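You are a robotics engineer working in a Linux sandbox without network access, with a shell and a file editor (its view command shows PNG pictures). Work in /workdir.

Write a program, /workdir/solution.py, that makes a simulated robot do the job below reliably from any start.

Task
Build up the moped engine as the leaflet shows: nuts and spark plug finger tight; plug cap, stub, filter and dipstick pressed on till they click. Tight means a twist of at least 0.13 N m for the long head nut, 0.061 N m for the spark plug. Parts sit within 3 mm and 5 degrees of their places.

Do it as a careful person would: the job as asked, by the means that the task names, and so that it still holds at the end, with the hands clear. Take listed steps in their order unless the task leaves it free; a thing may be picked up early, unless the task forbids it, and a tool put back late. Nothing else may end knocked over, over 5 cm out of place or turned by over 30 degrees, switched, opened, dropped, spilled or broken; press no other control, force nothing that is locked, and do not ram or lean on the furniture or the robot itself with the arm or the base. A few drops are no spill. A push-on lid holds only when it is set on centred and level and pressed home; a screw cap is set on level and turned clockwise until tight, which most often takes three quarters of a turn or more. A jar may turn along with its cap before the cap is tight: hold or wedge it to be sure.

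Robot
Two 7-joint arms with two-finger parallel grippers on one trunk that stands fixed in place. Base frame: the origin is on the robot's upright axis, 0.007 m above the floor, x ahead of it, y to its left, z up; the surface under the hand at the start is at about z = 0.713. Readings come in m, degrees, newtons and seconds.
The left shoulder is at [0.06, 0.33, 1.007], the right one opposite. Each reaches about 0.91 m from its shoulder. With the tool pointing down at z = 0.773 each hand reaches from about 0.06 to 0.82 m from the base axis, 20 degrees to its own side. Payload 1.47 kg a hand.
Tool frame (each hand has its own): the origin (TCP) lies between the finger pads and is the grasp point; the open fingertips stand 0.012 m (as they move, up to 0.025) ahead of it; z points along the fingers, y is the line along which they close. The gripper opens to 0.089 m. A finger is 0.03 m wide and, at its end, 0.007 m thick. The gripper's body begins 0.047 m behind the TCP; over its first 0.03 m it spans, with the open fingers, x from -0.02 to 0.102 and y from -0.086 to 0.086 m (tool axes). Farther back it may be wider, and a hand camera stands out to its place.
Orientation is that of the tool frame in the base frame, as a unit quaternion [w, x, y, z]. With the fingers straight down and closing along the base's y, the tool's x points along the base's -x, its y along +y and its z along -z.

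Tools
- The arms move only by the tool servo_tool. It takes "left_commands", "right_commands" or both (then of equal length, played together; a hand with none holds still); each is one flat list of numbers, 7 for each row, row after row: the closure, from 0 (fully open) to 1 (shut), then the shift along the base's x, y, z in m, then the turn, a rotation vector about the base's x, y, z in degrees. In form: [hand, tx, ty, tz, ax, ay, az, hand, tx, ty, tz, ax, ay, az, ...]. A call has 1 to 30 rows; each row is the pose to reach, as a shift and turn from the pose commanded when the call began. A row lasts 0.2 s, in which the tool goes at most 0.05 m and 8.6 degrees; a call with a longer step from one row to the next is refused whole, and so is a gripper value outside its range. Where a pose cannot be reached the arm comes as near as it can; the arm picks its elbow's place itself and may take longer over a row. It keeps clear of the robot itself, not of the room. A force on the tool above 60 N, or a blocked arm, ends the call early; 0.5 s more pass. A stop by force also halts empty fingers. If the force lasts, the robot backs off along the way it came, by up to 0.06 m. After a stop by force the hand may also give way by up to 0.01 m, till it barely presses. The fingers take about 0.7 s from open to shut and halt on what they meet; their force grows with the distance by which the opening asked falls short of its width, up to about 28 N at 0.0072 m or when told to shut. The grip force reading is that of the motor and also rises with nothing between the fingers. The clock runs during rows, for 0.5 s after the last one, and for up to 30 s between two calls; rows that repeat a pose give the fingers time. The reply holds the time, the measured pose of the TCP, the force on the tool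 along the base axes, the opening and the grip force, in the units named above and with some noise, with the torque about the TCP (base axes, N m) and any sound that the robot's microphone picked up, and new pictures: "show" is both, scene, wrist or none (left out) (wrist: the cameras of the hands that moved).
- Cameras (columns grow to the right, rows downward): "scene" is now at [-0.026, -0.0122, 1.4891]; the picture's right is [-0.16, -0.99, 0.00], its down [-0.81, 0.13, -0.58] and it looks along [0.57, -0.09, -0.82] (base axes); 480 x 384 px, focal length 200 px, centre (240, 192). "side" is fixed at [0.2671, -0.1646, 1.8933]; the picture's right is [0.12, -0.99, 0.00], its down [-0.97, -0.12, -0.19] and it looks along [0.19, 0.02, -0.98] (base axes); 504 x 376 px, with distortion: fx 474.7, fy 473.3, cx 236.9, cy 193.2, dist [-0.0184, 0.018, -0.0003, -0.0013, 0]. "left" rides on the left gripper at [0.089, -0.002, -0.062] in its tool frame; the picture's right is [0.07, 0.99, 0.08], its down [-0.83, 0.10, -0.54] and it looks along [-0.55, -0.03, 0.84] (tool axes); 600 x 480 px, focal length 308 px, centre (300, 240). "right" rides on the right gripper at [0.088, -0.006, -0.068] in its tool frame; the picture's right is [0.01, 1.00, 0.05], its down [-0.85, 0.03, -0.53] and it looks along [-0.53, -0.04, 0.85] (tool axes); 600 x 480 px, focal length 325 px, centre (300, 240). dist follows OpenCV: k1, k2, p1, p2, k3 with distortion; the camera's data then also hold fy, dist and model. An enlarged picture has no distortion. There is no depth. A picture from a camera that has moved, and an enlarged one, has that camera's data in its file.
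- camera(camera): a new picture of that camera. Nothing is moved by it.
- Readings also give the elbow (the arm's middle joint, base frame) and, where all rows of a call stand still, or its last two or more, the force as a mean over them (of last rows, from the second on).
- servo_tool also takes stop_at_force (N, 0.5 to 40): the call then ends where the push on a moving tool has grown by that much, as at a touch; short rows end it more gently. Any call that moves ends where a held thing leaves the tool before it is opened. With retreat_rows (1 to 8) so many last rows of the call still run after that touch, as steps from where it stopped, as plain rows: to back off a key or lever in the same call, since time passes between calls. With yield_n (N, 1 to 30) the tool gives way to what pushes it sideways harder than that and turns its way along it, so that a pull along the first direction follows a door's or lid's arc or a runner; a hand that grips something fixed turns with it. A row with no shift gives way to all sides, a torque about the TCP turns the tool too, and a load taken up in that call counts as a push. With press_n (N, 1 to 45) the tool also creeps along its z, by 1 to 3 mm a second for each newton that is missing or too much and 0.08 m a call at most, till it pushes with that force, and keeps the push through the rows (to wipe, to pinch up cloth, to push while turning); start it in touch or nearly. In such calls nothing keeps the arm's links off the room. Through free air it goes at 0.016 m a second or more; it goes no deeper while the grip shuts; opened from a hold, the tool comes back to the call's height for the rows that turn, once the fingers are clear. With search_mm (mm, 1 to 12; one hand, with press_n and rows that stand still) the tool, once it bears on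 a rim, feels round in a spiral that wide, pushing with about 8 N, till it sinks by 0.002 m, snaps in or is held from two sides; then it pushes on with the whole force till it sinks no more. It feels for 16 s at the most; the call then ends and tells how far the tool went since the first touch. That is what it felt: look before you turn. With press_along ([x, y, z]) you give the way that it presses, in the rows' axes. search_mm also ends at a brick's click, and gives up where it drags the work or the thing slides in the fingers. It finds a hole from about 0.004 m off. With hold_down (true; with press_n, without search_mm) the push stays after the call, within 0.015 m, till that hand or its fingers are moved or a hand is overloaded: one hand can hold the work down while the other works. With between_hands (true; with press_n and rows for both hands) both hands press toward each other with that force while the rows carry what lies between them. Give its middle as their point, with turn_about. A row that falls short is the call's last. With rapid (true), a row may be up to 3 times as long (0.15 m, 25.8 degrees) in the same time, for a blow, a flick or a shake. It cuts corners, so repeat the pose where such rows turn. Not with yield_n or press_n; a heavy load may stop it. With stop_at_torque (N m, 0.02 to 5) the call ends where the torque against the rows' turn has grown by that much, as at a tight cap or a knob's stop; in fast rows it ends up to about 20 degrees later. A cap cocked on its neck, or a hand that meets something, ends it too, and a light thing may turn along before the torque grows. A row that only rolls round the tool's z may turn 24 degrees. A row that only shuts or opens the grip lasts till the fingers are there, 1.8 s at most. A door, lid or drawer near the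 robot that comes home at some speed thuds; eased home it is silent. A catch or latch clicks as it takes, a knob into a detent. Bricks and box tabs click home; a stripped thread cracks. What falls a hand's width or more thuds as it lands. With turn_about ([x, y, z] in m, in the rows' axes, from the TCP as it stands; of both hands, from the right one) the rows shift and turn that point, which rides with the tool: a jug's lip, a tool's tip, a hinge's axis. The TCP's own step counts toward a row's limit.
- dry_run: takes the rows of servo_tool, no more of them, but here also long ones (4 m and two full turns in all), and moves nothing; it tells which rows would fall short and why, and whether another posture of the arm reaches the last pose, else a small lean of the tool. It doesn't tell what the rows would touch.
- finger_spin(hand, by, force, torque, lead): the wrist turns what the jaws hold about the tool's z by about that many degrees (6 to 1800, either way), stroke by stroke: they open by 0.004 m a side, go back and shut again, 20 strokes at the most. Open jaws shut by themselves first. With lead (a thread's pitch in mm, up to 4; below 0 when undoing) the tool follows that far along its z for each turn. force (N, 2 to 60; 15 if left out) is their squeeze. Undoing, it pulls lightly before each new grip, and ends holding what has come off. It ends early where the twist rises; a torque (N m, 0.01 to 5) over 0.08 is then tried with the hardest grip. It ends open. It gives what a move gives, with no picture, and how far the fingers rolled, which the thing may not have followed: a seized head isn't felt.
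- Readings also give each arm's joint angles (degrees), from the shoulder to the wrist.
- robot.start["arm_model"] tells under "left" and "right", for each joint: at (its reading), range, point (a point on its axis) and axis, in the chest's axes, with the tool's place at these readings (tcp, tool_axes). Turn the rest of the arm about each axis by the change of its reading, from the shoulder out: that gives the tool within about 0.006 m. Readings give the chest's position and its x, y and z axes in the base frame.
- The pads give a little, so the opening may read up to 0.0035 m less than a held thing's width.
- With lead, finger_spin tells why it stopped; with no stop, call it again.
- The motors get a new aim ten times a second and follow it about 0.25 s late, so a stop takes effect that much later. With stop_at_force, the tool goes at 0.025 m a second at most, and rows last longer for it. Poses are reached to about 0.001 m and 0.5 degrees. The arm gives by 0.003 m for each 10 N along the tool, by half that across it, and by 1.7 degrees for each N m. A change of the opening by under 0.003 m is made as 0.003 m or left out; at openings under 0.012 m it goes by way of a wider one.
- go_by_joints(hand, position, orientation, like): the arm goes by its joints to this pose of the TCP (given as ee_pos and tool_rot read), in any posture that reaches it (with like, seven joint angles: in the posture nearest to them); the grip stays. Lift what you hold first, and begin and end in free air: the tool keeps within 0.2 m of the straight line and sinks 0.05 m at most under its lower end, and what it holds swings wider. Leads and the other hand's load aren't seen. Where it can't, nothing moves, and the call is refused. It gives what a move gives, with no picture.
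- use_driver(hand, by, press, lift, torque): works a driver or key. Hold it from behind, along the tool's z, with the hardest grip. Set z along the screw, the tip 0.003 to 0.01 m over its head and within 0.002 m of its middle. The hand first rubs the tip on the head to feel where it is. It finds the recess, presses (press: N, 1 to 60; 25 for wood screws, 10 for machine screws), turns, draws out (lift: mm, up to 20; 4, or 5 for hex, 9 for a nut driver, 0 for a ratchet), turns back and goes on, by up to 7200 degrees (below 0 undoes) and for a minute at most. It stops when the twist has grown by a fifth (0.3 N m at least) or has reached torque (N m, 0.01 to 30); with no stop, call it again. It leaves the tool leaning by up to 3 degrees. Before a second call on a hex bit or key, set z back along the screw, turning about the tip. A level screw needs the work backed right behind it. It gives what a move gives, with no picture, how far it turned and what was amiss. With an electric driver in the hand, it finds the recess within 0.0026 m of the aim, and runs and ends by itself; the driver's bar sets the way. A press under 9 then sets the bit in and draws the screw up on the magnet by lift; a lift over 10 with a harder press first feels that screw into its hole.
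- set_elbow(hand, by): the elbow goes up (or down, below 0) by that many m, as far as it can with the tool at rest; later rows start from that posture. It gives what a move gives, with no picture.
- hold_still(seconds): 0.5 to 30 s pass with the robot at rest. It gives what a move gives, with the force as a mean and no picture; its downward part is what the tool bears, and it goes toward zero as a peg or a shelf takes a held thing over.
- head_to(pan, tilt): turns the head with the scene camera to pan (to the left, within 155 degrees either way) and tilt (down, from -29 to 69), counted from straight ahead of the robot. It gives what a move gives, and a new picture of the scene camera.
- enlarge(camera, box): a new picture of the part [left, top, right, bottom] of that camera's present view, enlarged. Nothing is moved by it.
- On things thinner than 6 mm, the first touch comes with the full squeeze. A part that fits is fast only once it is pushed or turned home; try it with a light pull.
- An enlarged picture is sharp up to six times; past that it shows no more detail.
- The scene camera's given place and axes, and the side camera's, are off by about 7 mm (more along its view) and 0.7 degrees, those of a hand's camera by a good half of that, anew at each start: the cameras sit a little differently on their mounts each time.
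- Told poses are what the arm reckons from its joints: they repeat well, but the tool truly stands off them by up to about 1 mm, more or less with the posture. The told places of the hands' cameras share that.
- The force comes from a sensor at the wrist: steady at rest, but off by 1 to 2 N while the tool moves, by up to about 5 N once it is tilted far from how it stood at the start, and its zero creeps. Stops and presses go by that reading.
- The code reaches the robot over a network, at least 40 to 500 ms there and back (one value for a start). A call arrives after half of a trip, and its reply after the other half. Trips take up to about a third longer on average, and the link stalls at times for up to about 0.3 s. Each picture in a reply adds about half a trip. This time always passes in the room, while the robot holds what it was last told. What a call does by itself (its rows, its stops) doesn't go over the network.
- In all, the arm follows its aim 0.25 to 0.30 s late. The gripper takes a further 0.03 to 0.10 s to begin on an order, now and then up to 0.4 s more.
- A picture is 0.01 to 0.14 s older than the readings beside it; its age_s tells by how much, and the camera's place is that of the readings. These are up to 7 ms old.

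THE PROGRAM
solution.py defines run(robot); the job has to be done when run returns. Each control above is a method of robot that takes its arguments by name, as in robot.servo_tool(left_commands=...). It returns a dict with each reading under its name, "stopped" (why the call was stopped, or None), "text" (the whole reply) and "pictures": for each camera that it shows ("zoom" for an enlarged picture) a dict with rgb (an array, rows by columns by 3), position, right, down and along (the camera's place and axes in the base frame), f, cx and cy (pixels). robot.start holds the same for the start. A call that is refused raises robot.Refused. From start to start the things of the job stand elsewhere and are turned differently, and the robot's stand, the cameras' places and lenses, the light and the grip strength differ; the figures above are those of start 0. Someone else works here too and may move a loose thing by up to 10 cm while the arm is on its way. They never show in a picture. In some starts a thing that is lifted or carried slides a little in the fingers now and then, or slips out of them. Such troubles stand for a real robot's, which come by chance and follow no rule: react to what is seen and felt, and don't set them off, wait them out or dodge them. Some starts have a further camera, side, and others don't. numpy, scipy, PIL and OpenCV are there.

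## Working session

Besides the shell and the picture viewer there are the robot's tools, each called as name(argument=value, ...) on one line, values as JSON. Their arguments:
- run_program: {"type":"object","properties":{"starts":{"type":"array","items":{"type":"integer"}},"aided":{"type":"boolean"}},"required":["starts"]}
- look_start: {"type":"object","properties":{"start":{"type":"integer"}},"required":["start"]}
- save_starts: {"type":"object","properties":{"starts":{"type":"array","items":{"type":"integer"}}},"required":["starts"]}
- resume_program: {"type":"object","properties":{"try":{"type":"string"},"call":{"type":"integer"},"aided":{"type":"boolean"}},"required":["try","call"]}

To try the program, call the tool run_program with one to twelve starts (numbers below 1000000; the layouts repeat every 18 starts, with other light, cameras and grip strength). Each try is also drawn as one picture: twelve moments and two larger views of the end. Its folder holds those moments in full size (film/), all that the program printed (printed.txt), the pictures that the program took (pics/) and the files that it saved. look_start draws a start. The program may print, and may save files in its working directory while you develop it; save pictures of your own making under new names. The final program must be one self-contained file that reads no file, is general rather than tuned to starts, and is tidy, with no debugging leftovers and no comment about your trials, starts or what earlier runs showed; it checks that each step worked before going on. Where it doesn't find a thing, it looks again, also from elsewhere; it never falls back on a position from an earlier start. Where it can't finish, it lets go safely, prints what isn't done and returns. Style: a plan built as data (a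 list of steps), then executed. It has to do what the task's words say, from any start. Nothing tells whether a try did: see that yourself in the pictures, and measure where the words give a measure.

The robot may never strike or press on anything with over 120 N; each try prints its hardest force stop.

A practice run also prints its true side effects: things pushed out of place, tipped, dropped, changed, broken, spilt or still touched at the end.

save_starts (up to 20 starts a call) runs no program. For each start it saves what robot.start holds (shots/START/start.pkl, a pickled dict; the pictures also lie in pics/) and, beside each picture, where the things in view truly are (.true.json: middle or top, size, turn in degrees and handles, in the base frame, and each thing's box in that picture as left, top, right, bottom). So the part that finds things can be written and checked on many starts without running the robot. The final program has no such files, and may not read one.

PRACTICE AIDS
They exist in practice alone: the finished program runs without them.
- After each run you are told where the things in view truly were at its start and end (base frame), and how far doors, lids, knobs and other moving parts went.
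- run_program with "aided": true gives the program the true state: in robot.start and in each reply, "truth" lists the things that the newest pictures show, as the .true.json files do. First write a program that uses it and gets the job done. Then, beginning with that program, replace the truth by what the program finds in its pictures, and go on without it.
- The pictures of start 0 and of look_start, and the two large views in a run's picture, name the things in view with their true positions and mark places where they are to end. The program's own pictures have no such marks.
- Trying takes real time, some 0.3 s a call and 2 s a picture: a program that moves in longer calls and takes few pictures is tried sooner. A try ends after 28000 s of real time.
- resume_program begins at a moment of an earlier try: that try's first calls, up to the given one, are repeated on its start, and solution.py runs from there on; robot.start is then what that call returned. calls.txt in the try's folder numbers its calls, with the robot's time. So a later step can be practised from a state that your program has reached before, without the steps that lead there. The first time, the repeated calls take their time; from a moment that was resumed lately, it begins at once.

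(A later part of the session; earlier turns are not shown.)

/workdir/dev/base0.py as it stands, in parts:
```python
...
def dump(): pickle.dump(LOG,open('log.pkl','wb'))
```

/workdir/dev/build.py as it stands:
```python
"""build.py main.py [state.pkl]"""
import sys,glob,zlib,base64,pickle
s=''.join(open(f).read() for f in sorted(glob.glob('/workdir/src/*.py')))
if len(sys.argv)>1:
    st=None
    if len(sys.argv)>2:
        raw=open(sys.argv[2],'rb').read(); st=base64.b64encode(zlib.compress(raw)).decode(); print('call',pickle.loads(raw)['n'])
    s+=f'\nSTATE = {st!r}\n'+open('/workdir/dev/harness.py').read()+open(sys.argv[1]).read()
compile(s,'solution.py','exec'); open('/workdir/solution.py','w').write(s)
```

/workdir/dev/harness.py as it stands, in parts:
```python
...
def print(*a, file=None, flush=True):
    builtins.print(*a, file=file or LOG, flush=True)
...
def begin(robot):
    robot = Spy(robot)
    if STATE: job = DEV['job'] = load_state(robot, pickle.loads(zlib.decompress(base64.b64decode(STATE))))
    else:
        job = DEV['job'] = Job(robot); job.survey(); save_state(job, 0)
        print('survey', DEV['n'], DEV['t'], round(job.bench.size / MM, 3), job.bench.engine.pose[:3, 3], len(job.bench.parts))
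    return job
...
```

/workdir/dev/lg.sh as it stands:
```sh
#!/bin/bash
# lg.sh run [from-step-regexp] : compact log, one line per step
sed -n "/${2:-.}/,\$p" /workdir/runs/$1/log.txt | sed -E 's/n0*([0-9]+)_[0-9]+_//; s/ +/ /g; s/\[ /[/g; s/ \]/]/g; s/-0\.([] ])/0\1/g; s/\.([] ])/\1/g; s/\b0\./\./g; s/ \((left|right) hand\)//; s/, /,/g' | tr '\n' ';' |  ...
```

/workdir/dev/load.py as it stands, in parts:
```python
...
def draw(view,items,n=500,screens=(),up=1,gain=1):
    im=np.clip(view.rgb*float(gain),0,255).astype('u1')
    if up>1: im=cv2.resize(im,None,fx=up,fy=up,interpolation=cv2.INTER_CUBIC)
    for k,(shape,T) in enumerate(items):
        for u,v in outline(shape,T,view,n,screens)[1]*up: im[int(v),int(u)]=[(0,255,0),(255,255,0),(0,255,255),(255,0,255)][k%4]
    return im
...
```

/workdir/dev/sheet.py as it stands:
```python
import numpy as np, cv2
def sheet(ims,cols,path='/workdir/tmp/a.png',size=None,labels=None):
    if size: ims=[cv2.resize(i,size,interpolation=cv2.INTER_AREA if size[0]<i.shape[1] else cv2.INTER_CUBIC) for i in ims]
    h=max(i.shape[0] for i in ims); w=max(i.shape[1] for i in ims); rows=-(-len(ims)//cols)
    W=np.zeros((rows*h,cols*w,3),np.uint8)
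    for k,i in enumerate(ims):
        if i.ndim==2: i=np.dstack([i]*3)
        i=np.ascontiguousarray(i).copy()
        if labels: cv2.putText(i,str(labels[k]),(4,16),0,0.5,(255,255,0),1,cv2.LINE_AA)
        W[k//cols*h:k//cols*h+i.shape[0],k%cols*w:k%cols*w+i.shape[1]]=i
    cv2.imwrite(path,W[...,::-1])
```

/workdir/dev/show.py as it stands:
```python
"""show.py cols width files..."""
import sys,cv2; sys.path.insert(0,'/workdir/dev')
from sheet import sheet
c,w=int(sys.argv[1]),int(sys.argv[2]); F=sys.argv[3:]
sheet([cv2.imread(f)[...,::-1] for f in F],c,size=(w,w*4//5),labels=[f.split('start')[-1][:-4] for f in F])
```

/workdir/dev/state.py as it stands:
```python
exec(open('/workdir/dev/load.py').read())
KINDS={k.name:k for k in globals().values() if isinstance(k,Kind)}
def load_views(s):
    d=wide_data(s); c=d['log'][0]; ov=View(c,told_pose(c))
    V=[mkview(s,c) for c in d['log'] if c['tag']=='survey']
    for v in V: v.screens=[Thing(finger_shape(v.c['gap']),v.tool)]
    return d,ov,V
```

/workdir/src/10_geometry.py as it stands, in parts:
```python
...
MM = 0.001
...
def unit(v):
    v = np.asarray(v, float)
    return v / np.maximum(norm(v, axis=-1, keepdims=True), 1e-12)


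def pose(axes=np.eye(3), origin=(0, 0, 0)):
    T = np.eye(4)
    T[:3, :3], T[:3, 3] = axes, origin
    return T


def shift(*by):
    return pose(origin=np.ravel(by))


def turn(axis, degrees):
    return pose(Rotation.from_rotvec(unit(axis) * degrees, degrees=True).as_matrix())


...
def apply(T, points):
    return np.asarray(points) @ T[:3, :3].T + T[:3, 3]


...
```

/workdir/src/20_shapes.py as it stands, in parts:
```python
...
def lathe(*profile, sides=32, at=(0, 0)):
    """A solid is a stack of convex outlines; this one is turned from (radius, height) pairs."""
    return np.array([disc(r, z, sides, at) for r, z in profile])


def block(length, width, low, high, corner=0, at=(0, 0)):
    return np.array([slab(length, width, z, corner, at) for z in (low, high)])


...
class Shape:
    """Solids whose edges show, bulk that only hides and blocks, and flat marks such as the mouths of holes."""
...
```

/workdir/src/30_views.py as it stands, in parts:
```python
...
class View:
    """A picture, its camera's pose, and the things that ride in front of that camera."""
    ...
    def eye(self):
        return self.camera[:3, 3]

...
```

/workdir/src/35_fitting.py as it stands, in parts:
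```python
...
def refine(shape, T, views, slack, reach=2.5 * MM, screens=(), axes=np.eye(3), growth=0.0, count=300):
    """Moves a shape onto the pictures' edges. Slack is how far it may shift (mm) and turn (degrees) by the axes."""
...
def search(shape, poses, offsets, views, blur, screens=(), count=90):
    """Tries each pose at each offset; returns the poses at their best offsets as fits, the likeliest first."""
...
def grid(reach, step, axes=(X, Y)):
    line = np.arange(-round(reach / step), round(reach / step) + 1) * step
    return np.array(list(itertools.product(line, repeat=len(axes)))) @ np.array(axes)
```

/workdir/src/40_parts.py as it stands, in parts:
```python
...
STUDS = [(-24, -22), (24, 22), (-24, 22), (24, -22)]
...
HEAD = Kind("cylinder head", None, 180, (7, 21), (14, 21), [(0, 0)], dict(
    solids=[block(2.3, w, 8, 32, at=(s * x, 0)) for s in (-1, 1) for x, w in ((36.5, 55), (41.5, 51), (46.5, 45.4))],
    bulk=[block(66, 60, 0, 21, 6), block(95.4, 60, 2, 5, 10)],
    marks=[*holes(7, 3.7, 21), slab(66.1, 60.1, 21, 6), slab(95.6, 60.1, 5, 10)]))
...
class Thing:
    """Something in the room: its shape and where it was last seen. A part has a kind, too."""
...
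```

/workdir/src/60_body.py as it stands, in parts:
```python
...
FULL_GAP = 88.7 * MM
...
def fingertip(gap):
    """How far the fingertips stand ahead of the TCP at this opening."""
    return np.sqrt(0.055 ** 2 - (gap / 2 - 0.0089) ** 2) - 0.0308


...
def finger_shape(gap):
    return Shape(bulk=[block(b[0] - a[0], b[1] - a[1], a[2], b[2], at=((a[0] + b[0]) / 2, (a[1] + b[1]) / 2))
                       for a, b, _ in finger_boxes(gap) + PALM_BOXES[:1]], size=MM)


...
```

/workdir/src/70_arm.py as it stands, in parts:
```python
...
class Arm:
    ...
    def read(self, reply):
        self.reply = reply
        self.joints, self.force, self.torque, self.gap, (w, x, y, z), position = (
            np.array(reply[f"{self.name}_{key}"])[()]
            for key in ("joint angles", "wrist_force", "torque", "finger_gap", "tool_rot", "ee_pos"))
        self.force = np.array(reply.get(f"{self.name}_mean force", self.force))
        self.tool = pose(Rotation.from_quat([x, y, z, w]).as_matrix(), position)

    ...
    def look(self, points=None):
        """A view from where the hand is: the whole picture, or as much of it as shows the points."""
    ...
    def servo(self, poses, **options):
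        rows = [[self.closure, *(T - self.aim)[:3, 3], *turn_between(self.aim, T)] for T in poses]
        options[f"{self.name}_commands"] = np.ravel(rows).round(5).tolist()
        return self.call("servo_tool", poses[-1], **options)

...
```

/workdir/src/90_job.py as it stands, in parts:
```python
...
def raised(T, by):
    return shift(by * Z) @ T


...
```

View /workdir/tmp/a.png

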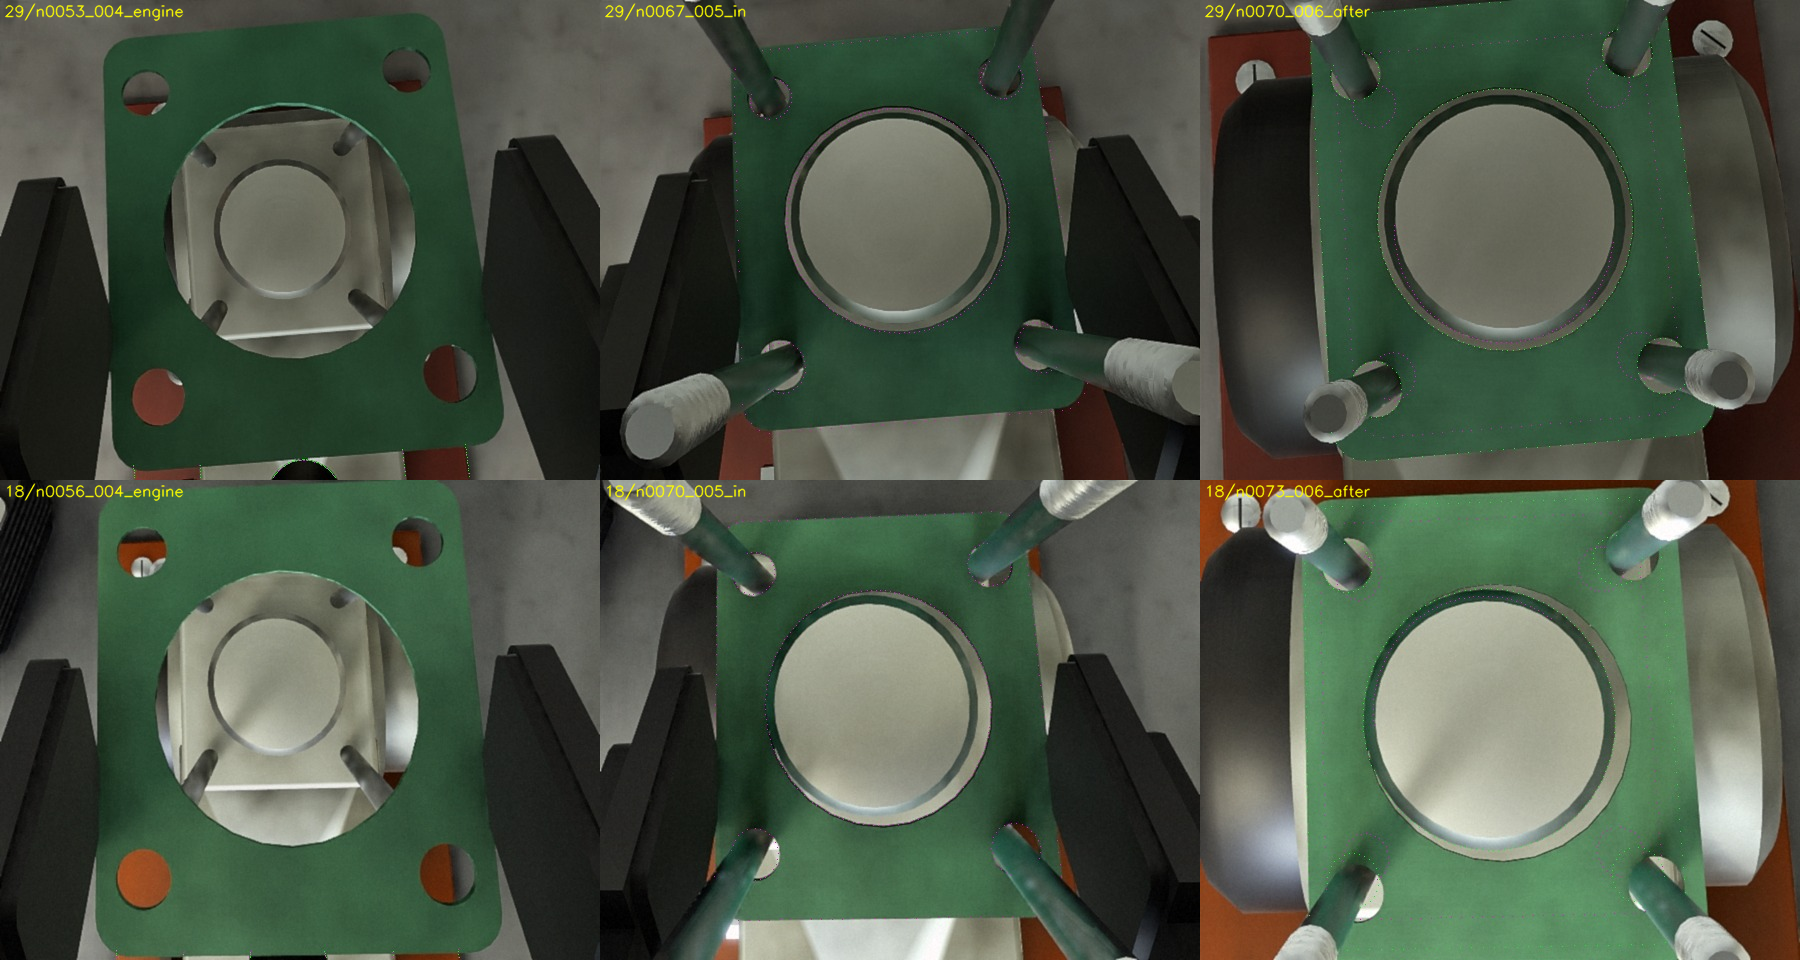

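```bash
cd /workdir && bash dev/lg.sh 011_start23 | head -3 | cut -c1-900; bash dev/lg.sh 011_start29 | head -3 | cut -c1-900;  bash dev/lg.sh 012_start29 | head -3 | cut -c1-900; sed -n 50,60p runs/014_start29/calls.txt | cut -c1-150
cat > dev/m_x.py <<'E'
def run(robot):
    job = begin(robot); arm = job.arms[1]; arm.closure = 1.0; T = arm.tool.copy()
    for k in range(1, 16):
        st = arm.servo([raised(T, -1.5 * MM * k)] * 3)
        print(k, ((arm.tool - T)[:3, 3] / MM).round(1), arm.force, arm.torque, arm.gap)
        if norm(arm.force) > 25: break
        if k % 4 == 0: arm.look(apply(job.bench.engine.pose, [0, 0, .13]) + grid(.03, .03))
E
python3 dev/build.py dev/m_x.py runs/014_start29/state_0.pkl
```

```text
(0,0,0) (0,0,0) 1 [.1 -.6 .3] [-.18 .15 -.02];(0,0,0) (0,0,0) 10 [.2 -.6 .3] [-.18 .15 -.02];(0,0,-10) (0,0,0) 1 [.4 -.5 .2] [-.09 .07 -.02];(0,0,-10) (0,0,0) 1 [.6 -.4 0] [-.18 .15 -.02];(0,0,10) (0,0,0) 1 [.9 -.2 .1] [-.09 .07 -.02];(0,0,-10) (0,0,0) 1 [.8 -.3 0] [-.18 .15 -.02];(0,.4,0) (0,0,0) 1 [.6 .5 .1] [-.09 .07 -.02];(0,.4,0) (0,0,0) 1 [.6 .1 .1] [-.09 .07 -.02];(0,.4,0) (0,0,0) 1 [.6 -.3 0] [-.18 .15 -.02];(0,.4,0) (0,0,0) 1 [.7 .2 0] [-.18 .15 .14];(0,.4,0) (0,0,0) 1 [.7 -.3 0] [-.09 .07 -.02];(0,-.4,0) (0,0,0) 1 [.7 .1 0] [-.09 .07 -.02];(0,-.4,0) (0,0,0) 1 [.7 .5 0] [-.18 .15 -.02];(0,-.4,0) (0,0,0) 1 [.8 -.3 .2] [-.18 .15 -.02];(0,-.4,0) (0,0,0) 1 [.8 .3 .2] [-.18 .15 -.02];(0,-.4,0) (0,0,0) 1 [.7 -.5 .1] [-.18 .15 -.02];(.4,0,0) (0,0,0) 1 [.3 -.4 .1] [-.18 .15 -.02];(.4,0,0) (0,0,0) 1 [-.1 -.4 .1] [-.18 .15 -.02];(.4,0,0) (0,0,0) 1 [.6 -.3 0] [-.18 .15 -.02];(.4,0,0) (0,0,
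50 119.7 s servo_tool
51 122.2 s go_by_joints
52 128.4 s go_by_joints
53 128.7 s enlarge
54 130.1 s servo_tool
55 131.1 s servo_tool
56 136.1 s servo_tool
57 137.9 s servo_tool
58 139.2 s servo_tool
59 140.2 s servo_tool
60 141.6 s servo_tool
call 40sed: can't read /workdir/runs/011_start23/log.txt: No such file or directory
sed: can't read /workdir/runs/011_start29/log.txt: No such file or directory
```

resume_program(try="014_start29", call=57)

```text
start 29: the program ran to its end; ended at 160 s after 19 calls; force stops 0; side effects: eng base gasket is still touched; picture: runs/015_start29/film.png
truly, at the start (base frame, m): base gasket middle [0.315, 0.262, 0.736], turned -76.0 degrees; finned cylinder barrel middle [0.44, 0.23, 0.75], turned 5.0 degrees; copper head gasket middle [0.34, 0.163, 0.736], turned -76.0 degrees; cylinder head middle [0.63, 0.399, 0.734], turned 56.0 degrees; thick washer middle [0.35, -0.221, 0.736], turned -93.0 degrees; thick washer middle [0.347, -0.265, 0.736], turned -93.0 degrees; thick washer middle [0.345, -0.309, 0.736], turned -93.0 degrees; thick washer middle [0.343, -0.352, 0.736], turned -93.0 degrees; long head nut middle [0.548, -0.328, 0.725], turned 106.0 degrees; long head nut middle [0.467, -0.341, 0.725], turned -52.0 degrees; long head nut middle [0.393, 0.039, 0.725], turned 100.0 degrees; long head nut middle [0.403, -0.03, 0.725], turned -63.0 degrees; spark plug middle [0.421, -0.211, 0.727], turned -120.0 degrees; spark plug cap middle [0.406, -0.105, 0.728], turned -125.0 degrees; intake stub middle [0.575, -0.415, 0.732], turned 88.0 degrees; air filter middle [0.649, -0.037, 0.741], turned -31.0 degrees
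truly, at the end (base frame, m): base gasket middle [0.503, 0.066, 0.836], turned 95.0 degrees; finned cylinder barrel middle [0.44, 0.23, 0.75], turned 5.0 degrees; copper head gasket middle [0.34, 0.163, 0.736], turned -76.0 degrees; cylinder head middle [0.63, 0.399, 0.734], turned 56.0 degrees; thick washer middle [0.35, -0.221, 0.736], turned -93.0 degrees; thick washer middle [0.347, -0.265, 0.736], turned -93.0 degrees; thick washer middle [0.345, -0.309, 0.736], turned -93.0 degrees; thick washer middle [0.343, -0.352, 0.736], turned -93.0 degrees; long head nut middle [0.548, -0.328, 0.725], turned 106.0 degrees; long head nut middle [0.467, -0.341, 0.725], turned -52.0 degrees; long head nut middle [0.393, 0.039, 0.725], turned 100.0 degrees; long head nut middle [0.403, -0.03, 0.725], turned -63.0 degrees; spark plug middle [0.421, -0.211, 0.727], turned -120.0 degrees; spark plug cap middle [0.406, -0.105, 0.728], turned -125.0 degrees; intake stub middle [0.575, -0.415, 0.732], turned 88.0 degrees; air filter middle [0.649, -0.037, 0.741], turned -31.0 degrees
```

```bash
cd /workdir && cat runs/015_start29/log.txt; python3 dev/show.py 3 600 runs/015_start29/pics/*zoom.png
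```

```text
1 [ 0.2 -0.3 -1.1] [ 0.76 -0.85  2.06] [0.09 0.08 0.07] 0.0552
2 [ 0.  -0.2 -1.8] [ 0.2  -0.51  4.39] [0.13 0.11 0.13] 0.0552
3 [ 0.  -0.1 -2.5] [ 0.15 -0.99  6.43] [0.13 0.13 0.14] 0.0552
4 [ 0.1 -0.2 -5.4] [ 0.2  -1.36  7.15] [0.14 0.12 0.14] 0.0552
5 [-0.2 -0.1 -6.9] [-0.37 -1.35  6.9 ] [0.15 0.06 0.05] 0.0552
6 [-0.1 -0.4 -8.6] [-0.06 -1.5   7.28] [0.17 0.13 0.13] 0.0552
7 [ -0.1  -0.6 -10.1] [ 0.04 -1.47  7.6 ] [0.12 0.13 0.14] 0.0552
8 [  0.   -0.4 -10.8] [-1.07 -1.61  9.98] [0.11 0.14 0.1 ] 0.0552
9 [  0.3  -0.5 -11.9] [-1.56 -1.56 12.34] [0.15 0.13 0.06] 0.0552
10 [  0.2  -0.4 -13.4] [-2.55 -1.29 13.31] [0.15 0.18 0.1 ] 0.0552
11 [  0.5  -0.4 -14.9] [-2.68 -1.14 13.17] [0.15 0.18 0.1 ] 0.0552
12 [  0.3  -0.6 -17.3] [-0.27 -1.99 12.26] [0.15 0.1  0.05] 0.0552
13 [  0.2  -0.5 -18.6] [-0.18 -1.81 12.41] [0.18 0.12 0.06] 0.0552
14 [  0.5  -0.4 -21. ] [ 0.61 -3.76 11.5 ] [0.09 0.08 0.14] 0.0552
15 [  0.4  -0.4 -22.4] [-0.15 -3.4  11.99] [0.08 0.07 0.08] 0.0552
```

View /workdir/tmp/a.png

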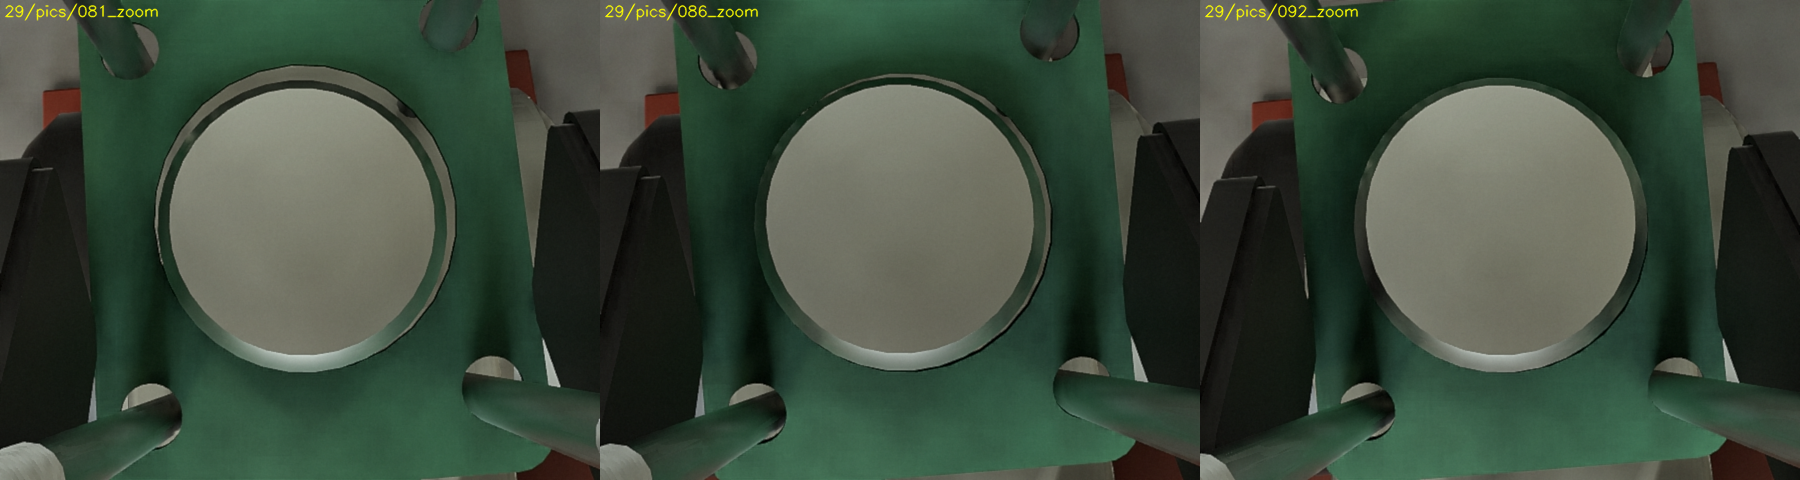

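```bash
cd /workdir && python3 dev/show.py 3 640 $(ls runs/014_start23/n*engine.jpg | tail -5) $(ls runs/014_start23/n*after.jpg | tail -1)
```

```text
(no output)
```

View /workdir/tmp/a.png

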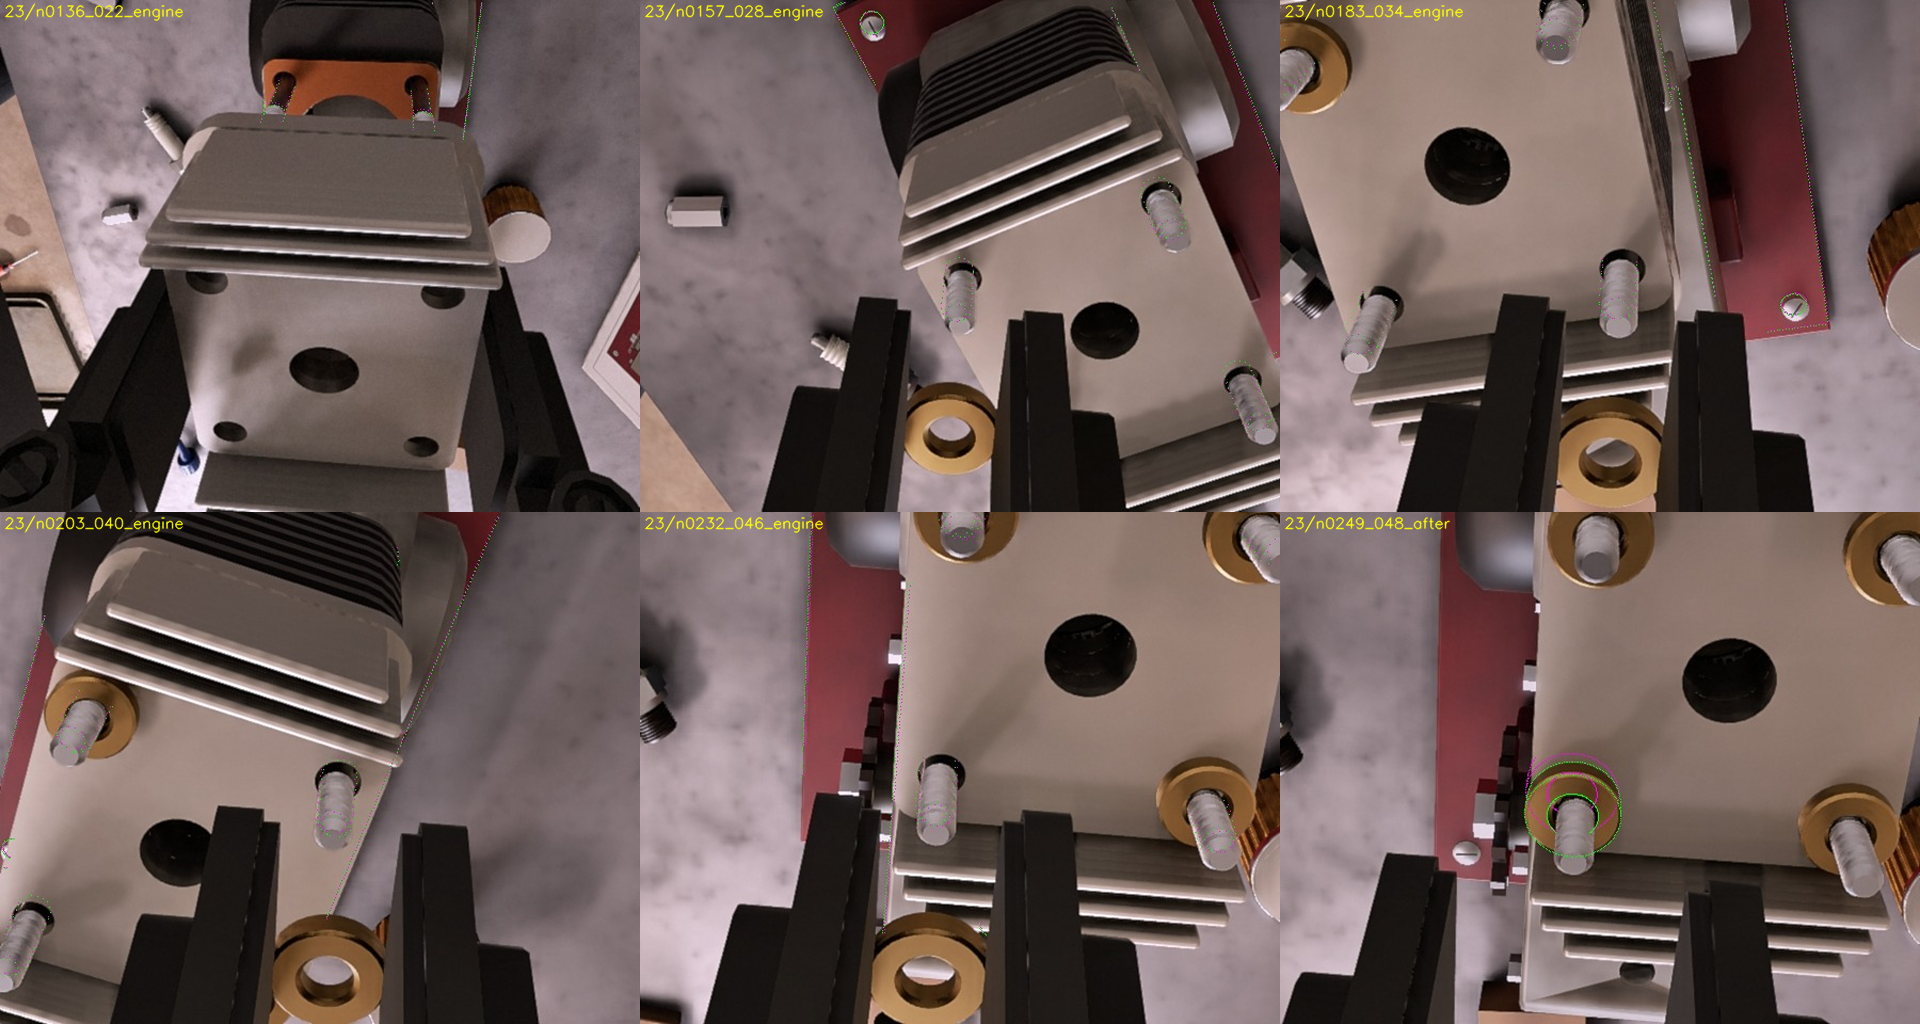

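```bash
cd /workdir && cat > dev/notes.py <<'E'
exec(open('/workdir/dev/state.py').read())
def load_note(f):
    d=pickle.load(open(f,'rb')); d['V']=[View(v,v['camera'],[Thing(finger_shape(round(v['gap'],4)),v['tool'])]) for v in d['views']]; d['name']=f.split('start')[-1][:-4]; return d
def notes(run,pat='*'): return [load_note(f) for f in sorted(glob.glob(f'/workdir/runs/{run}/n*{pat}.pkl'))]
E
cat > tmp/r.py <<'E'
exec(open('/workdir/dev/notes.py').read())
N=[n for n in notes('014_start23') if n['tag'] in('engine','after') and int(n['name'].split('/n')[1][:4])>=143]
E=N[0]['engine']; size=N[0]['size']
for sz in (size,size*1.01):
  head=Shape(**HEAD.drawing,size=sz); tops=Shape(solids=[lathe((3,200),(3,206.4),(2,208),sides=16,at=s) for s in STUDS],bulk=[lathe((3.4,190),(3.4,200.3),sides=8,at=s) for s in STUDS],size=sz)
  def fit(V,name):
    f=search(head,[E@shift(0,0,169*sz)],grid(3*MM,1*MM,(X,Y,Z))+3*MM*Z,V,.5*MM,count=300)[0]; f=refine(head,f.pose,V,(3,3,3,0,0,1),1*MM,count=900,growth=0.02*(len(V)>1))
    g=search(tops,[E],grid(3*MM,.5*MM,(X,Y,Z))+2*MM*Z,V,.4*MM,count=300)[0]; g=refine(tops,g.pose,V,(3,3,3,0,0,1),.7*MM,count=900)
    print(name,'head',(apply(inv(E),f.pose[:3,3])/sz).round(1),round(f.score,2),round(f.growth,4),'studs',(apply(inv(E),g.pose[:3,3])/sz).round(1),round(g.score,2))
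  if sz==size:
    for n in N: fit(n['V'],n['name'])
  fit([n['V'][0] for n in N[1:]],'all')
print(size,E[:3,3]); print([ (t['name'],t['size'],t['foot_top_z']) for t in N[-1]['truth']])
E
python3 tmp/r.py
```

```text
23/n0143_024_after head [ -0.6   0.6 172.1] 0.76 1.0 studs [0.7 0.4 0.6] 0.7
23/n0157_028_engine head [  0.    0.5 174. ] 0.66 1.0 studs [1.1 0.2 3. ] 0.61
23/n0170_030_after head [ -0.3   0.4 174.3] 0.63 1.0 studs [1.2 0.1 2.9] 0.58
23/n0183_034_engine head [  0.2   0.8 175. ] 0.6 1.0 studs [1.6 0.1 3.1] 0.74
23/n0190_036_after head [  0.2   1.  175.6] 0.55 1.0 studs [1.5 0.1 2.9] 0.74
23/n0203_040_engine head [ -0.3   0.4 174.2] 0.58 1.0 studs [0.8 0.3 3.6] 0.62
23/n0218_042_after head [ -0.3   0.4 174.1] 0.59 1.0 studs [1.3 0.4 3.1] 0.66
23/n0232_046_engine head [  1.2   0.1 174.4] 0.42 1.0 studs [ 1.7 -0.   2.5] 0.73
23/n0249_048_after head [ -0.    0.3 175.7] 0.45 1.0 studs [1.6 0.3 3. ] 0.74
all head [ -0.1   0.3 173.7] 0.52 0.9976 studs [1.5 0.1 3. ] 0.62
all head [  0.9   0.3 170.8] 0.58 1.0021 studs [1.7 0.2 0.4] 0.51
0.0009414985346265802 [0.4893 0.1667 0.7158]
[('base gasket', [0.064, 0.055, 0.001], [0.812, 0.813]), ('finned cylinder barrel', [0.091, 0.057, 0.062], [0.813, 0.876]), ('copper head gasket', [0.06, 0.055, 0.001], [0.876, 0.877]), ('cylinder head', [0.09, 0.057, 0.03], [0.877, 0.907]), ('thick washer', [0.015, 0.015, 0.004], [0.898, 0.902]), ('thick washer', [0.015, 0.015, 0.004], [0.898, 0.902]), ('thick washer', [0.015, 0.015, 0.004], [0.898, 0.902]), ('thick washer', [0.015, 0.015, 0.004], [0.898, 0.902]), ('long head nut', [0.012, 0.014, 0.025], [0.717, 0.73]), ('long head nut', [0.012, 0.014, 0.025], [0.717, 0.73]), ('long head nut', [0.012, 0.014, 0.025], [0.717, 0.73]), ('long head nut', [0.012, 0.014, 0.025], [0.717, 0.73]), ('spark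 plug', [0.02, 0.018, 0.062], [0.713, 0.737]), ('spark plug cap', [0.019, 0.019, 0.042], [0.717, 0.737]), ('intake stub', [0.034, 0.034, 0.027], [0.717, 0.745]), ('air filter', [0.042, 0.042, 0.043], [0.717, 0.761])]
```

```bash
cd /workdir && ls data | tr '\n' ' ' | cut -c1-1500; cat > tmp/r.py <<'E'
exec(open('/workdir/dev/notes.py').read())
ims=[]
for s in (18,23,29):
    d,ov,V=load_views(s)
    for cam in ('right','left'):
        W=[v for v in V if v.c['cam']==cam]
        ims.append(np.clip(255*(np.median([v.rgb for v in W],0)/160)**.6,0,255).astype('u1'))
sheet(ims,3,size=(600,480))
E
python3 tmp/r.py
```

```text
bench_18.pkl bench_19.pkl bench_20.pkl bench_21.pkl bench_22.pkl bench_23.pkl bench_24.pkl bench_25.pkl bench_26.pkl bench_27.pkl bench_28.pkl bench_29.pkl bench_30.pkl bench_31.pkl bench_32.pkl bench_33.pkl bench_34.pkl bench_35.pkl cal.pkl engine.pkl parts_18.pkl parts_19.pkl parts_20.pkl parts_21.pkl parts_22.pkl parts_23.pkl parts_24.pkl parts_25.pkl parts_26.pkl parts_27.pkl parts_28.pkl parts_29.pkl parts_30.pkl parts_31.pkl parts_32.pkl parts_33.pkl parts_34.pkl parts_35.pkl survey_18.pkl survey_19.pkl survey_20.pkl survey_21.pkl survey_22.pkl survey_23.pkl survey_24.pkl survey_25.pkl survey_26.pkl survey_27.pkl survey_28.pkl survey_29.pkl survey_30.pkl survey_31.pkl survey_32.pkl survey_33.pkl survey_34.pkl survey_35.pkl wide_18.pkl wide_19.pkl wide_20.pkl wide_21.pkl wide_22.pkl wide_23.pkl wide_24.pkl wide_25.pkl wide_26.pkl wide_27.pkl wide_28.pkl wide_29.pkl wide_30.pkl wide_31.pkl wide_32.pkl wide_33.pkl wide_34.pkl wide_35.pkl zoom_air_filter.pkl zoom_base_gasket.pkl zoom_copper_head_gasket.pkl zoom_cylinder_head.pkl zoom_dipstick_block.pkl zoom_drilled_wooden_block.pkl zoom_finned_cylinder_barrel.pkl zoom_gasket_rest.pkl zoom_intake_stub.pkl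 zoom_long_head_nut.pkl zoom_oil_dipstick.pkl zoom_spark_plug.pkl zoom_spark_plug_cap.pkl zoom_thick_washer.pkl 
```

View /workdir/tmp/a.png

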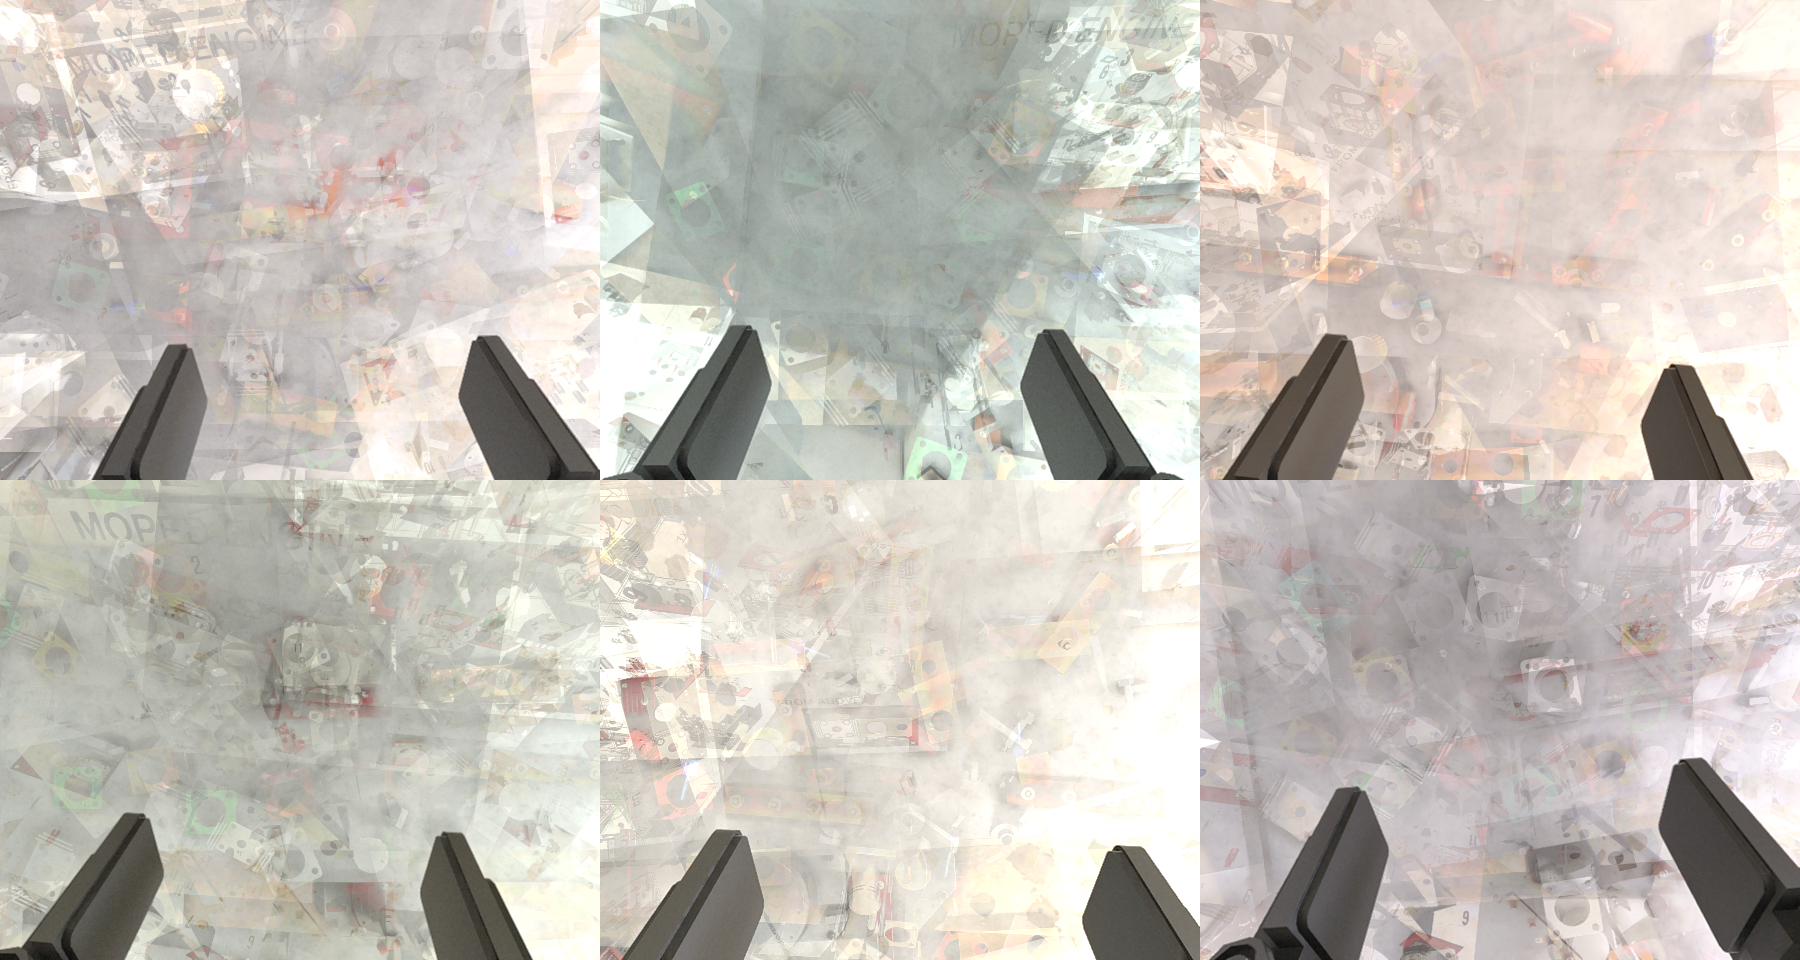

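```bash
cd /workdir && cat > tmp/r.py <<'E'
exec(open('/workdir/dev/notes.py').read())
def tips(w=30,th=7.3,t=fingertip(FULL_GAP)/MM,g=FULL_GAP/2/MM):
    return Shape(solids=[apply(turn(X,90),block(w,38,lo,lo+th,2,at=(0,t-19))) for lo in (g,-g-th)],bulk=[block(32,40,-60,t-17,at=(0,y)) for y in(-g-19,g+19)],size=MM)
R=[];ims=[];P=[]
for s in range(18,36):
    d,ov,V=load_views(s)
    for cam in ('right','left'):
        W=[v for v in V if v.c['cam']==cam]; c=CAL[s,cam]
        v=View(dict(W[0].c,rgb=np.mean([v.rgb for v in W],0).astype('u1')),c['mount']@c['fix'])
        f=refine(tips(),np.eye(4),[v],(3,3,3,0,0,0),2*MM,count=900)
        o=f.pose[:3,3]/MM; ray=unit(np.array([0,0,.011])-v.eye); A=np.c_[np.cross(Y,ray),Y,ray]
        R.append(o@A); print(s,cam,len(W),R[-1].round(2),round(f.score,2),W[0].c['gap']); P.append((s,cam,v))
        if len(ims)<2: ims.append(draw(v,[(tips(),f.pose)],1500,up=3,gain=2)[900:])
print(np.mean(R,0),np.std(R,0)); cv2.imwrite('tmp/a.png',np.vstack(ims)[...,::-1]); pickle.dump([(s,c,v.rgb,v.f,v.camera) for s,c,v in P],open('data/fingers.pkl','wb'))
E
python3 tmp/r.py
```

```text
18 right 8 [ 0.06  0.18 -1.04] 0.79 0.0887
18 left 8 [-0.29 -0.16 -1.23] 0.82 0.0887
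19 right 8 [-0.13  0.11 -0.96] 0.78 0.0888
19 left 8 [-0.62  0.12 -0.85] 0.73 0.0888
20 right 8 [-0.3   0.04 -0.77] 0.78 0.0889
20 left 8 [-0.08  0.69 -0.55] 0.76 0.0889
21 right 8 [-0.04 -0.   -0.98] 0.79 0.0888
21 left 8 [ 0.42 -0.48 -0.51] 0.71 0.0888
22 right 8 [ 0.05 -0.04 -0.73] 0.83 0.0888
22 left 8 [ 0.28 -0.16 -0.74] 0.8 0.0888
23 right 8 [-0.15  0.07 -0.74] 0.83 0.0888
23 left 8 [ 0.3  -0.48 -0.17] 0.79 0.0888
24 right 8 [ 0.75 -0.09 -0.62] 0.79 0.0887
24 left 8 [ 0.   -0.29 -1.5 ] 0.75 0.0887
25 right 8 [ 0.37  0.16 -0.22] 0.78 0.0888
25 left 8 [-0.29 -0.12 -1.19] 0.83 0.0888
26 right 8 [ 0.24  0.   -0.71] 0.78 0.0888
26 left 8 [-0.15  0.08 -0.67] 0.78 0.0888
27 right 8 [ 0.38 -0.08 -0.48] 0.78 0.0889
27 left 8 [-0.01  0.15 -0.87] 0.79 0.0889
28 right 8 [ 0.22  0.05 -1.31] 0.81 0.0888
28 left 8 [-0.34  0.01 -1.47] 0.82 0.0888
29 right 8 [-0.   -0.22 -0.76] 0.77 0.0888
29 left 8 [ 0.05 -0.3  -1.03] 0.77 0.0888
30 right 8 [-0.34  0.18 -1.04] 0.8 0.0887
30 left 8 [-0.    0.91 -0.88] 0.75 0.0887
31 right 8 [ 0.02  0.07 -1.39] 0.79 0.0889
31 left 8 [-0.71  0.66 -1.27] 0.75 0.0889
32 right 8 [-0.56 -0.47 -0.98] 0.8 0.0888
32 left 8 [ 0.06  0.02 -1.54] 0.77 0.0888
33 right 8 [-0.24  0.15 -0.88] 0.78 0.0889
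33 left 8 [-0.64  0.19 -1.37] 0.82 0.0889
34 right 8 [ 0.03  0.33 -1.12] 0.75 0.0888
34 left 8 [-0.36 -0.2  -0.97] 0.81 0.0888
35 right 8 [-0.39  0.05 -1.25] 0.76 0.0889
35 left 8 [-0.4   0.28 -0.49] 0.79 0.0889
[-0.0783  0.0392 -0.9235] [0.3228 0.2943 0.3412]
```

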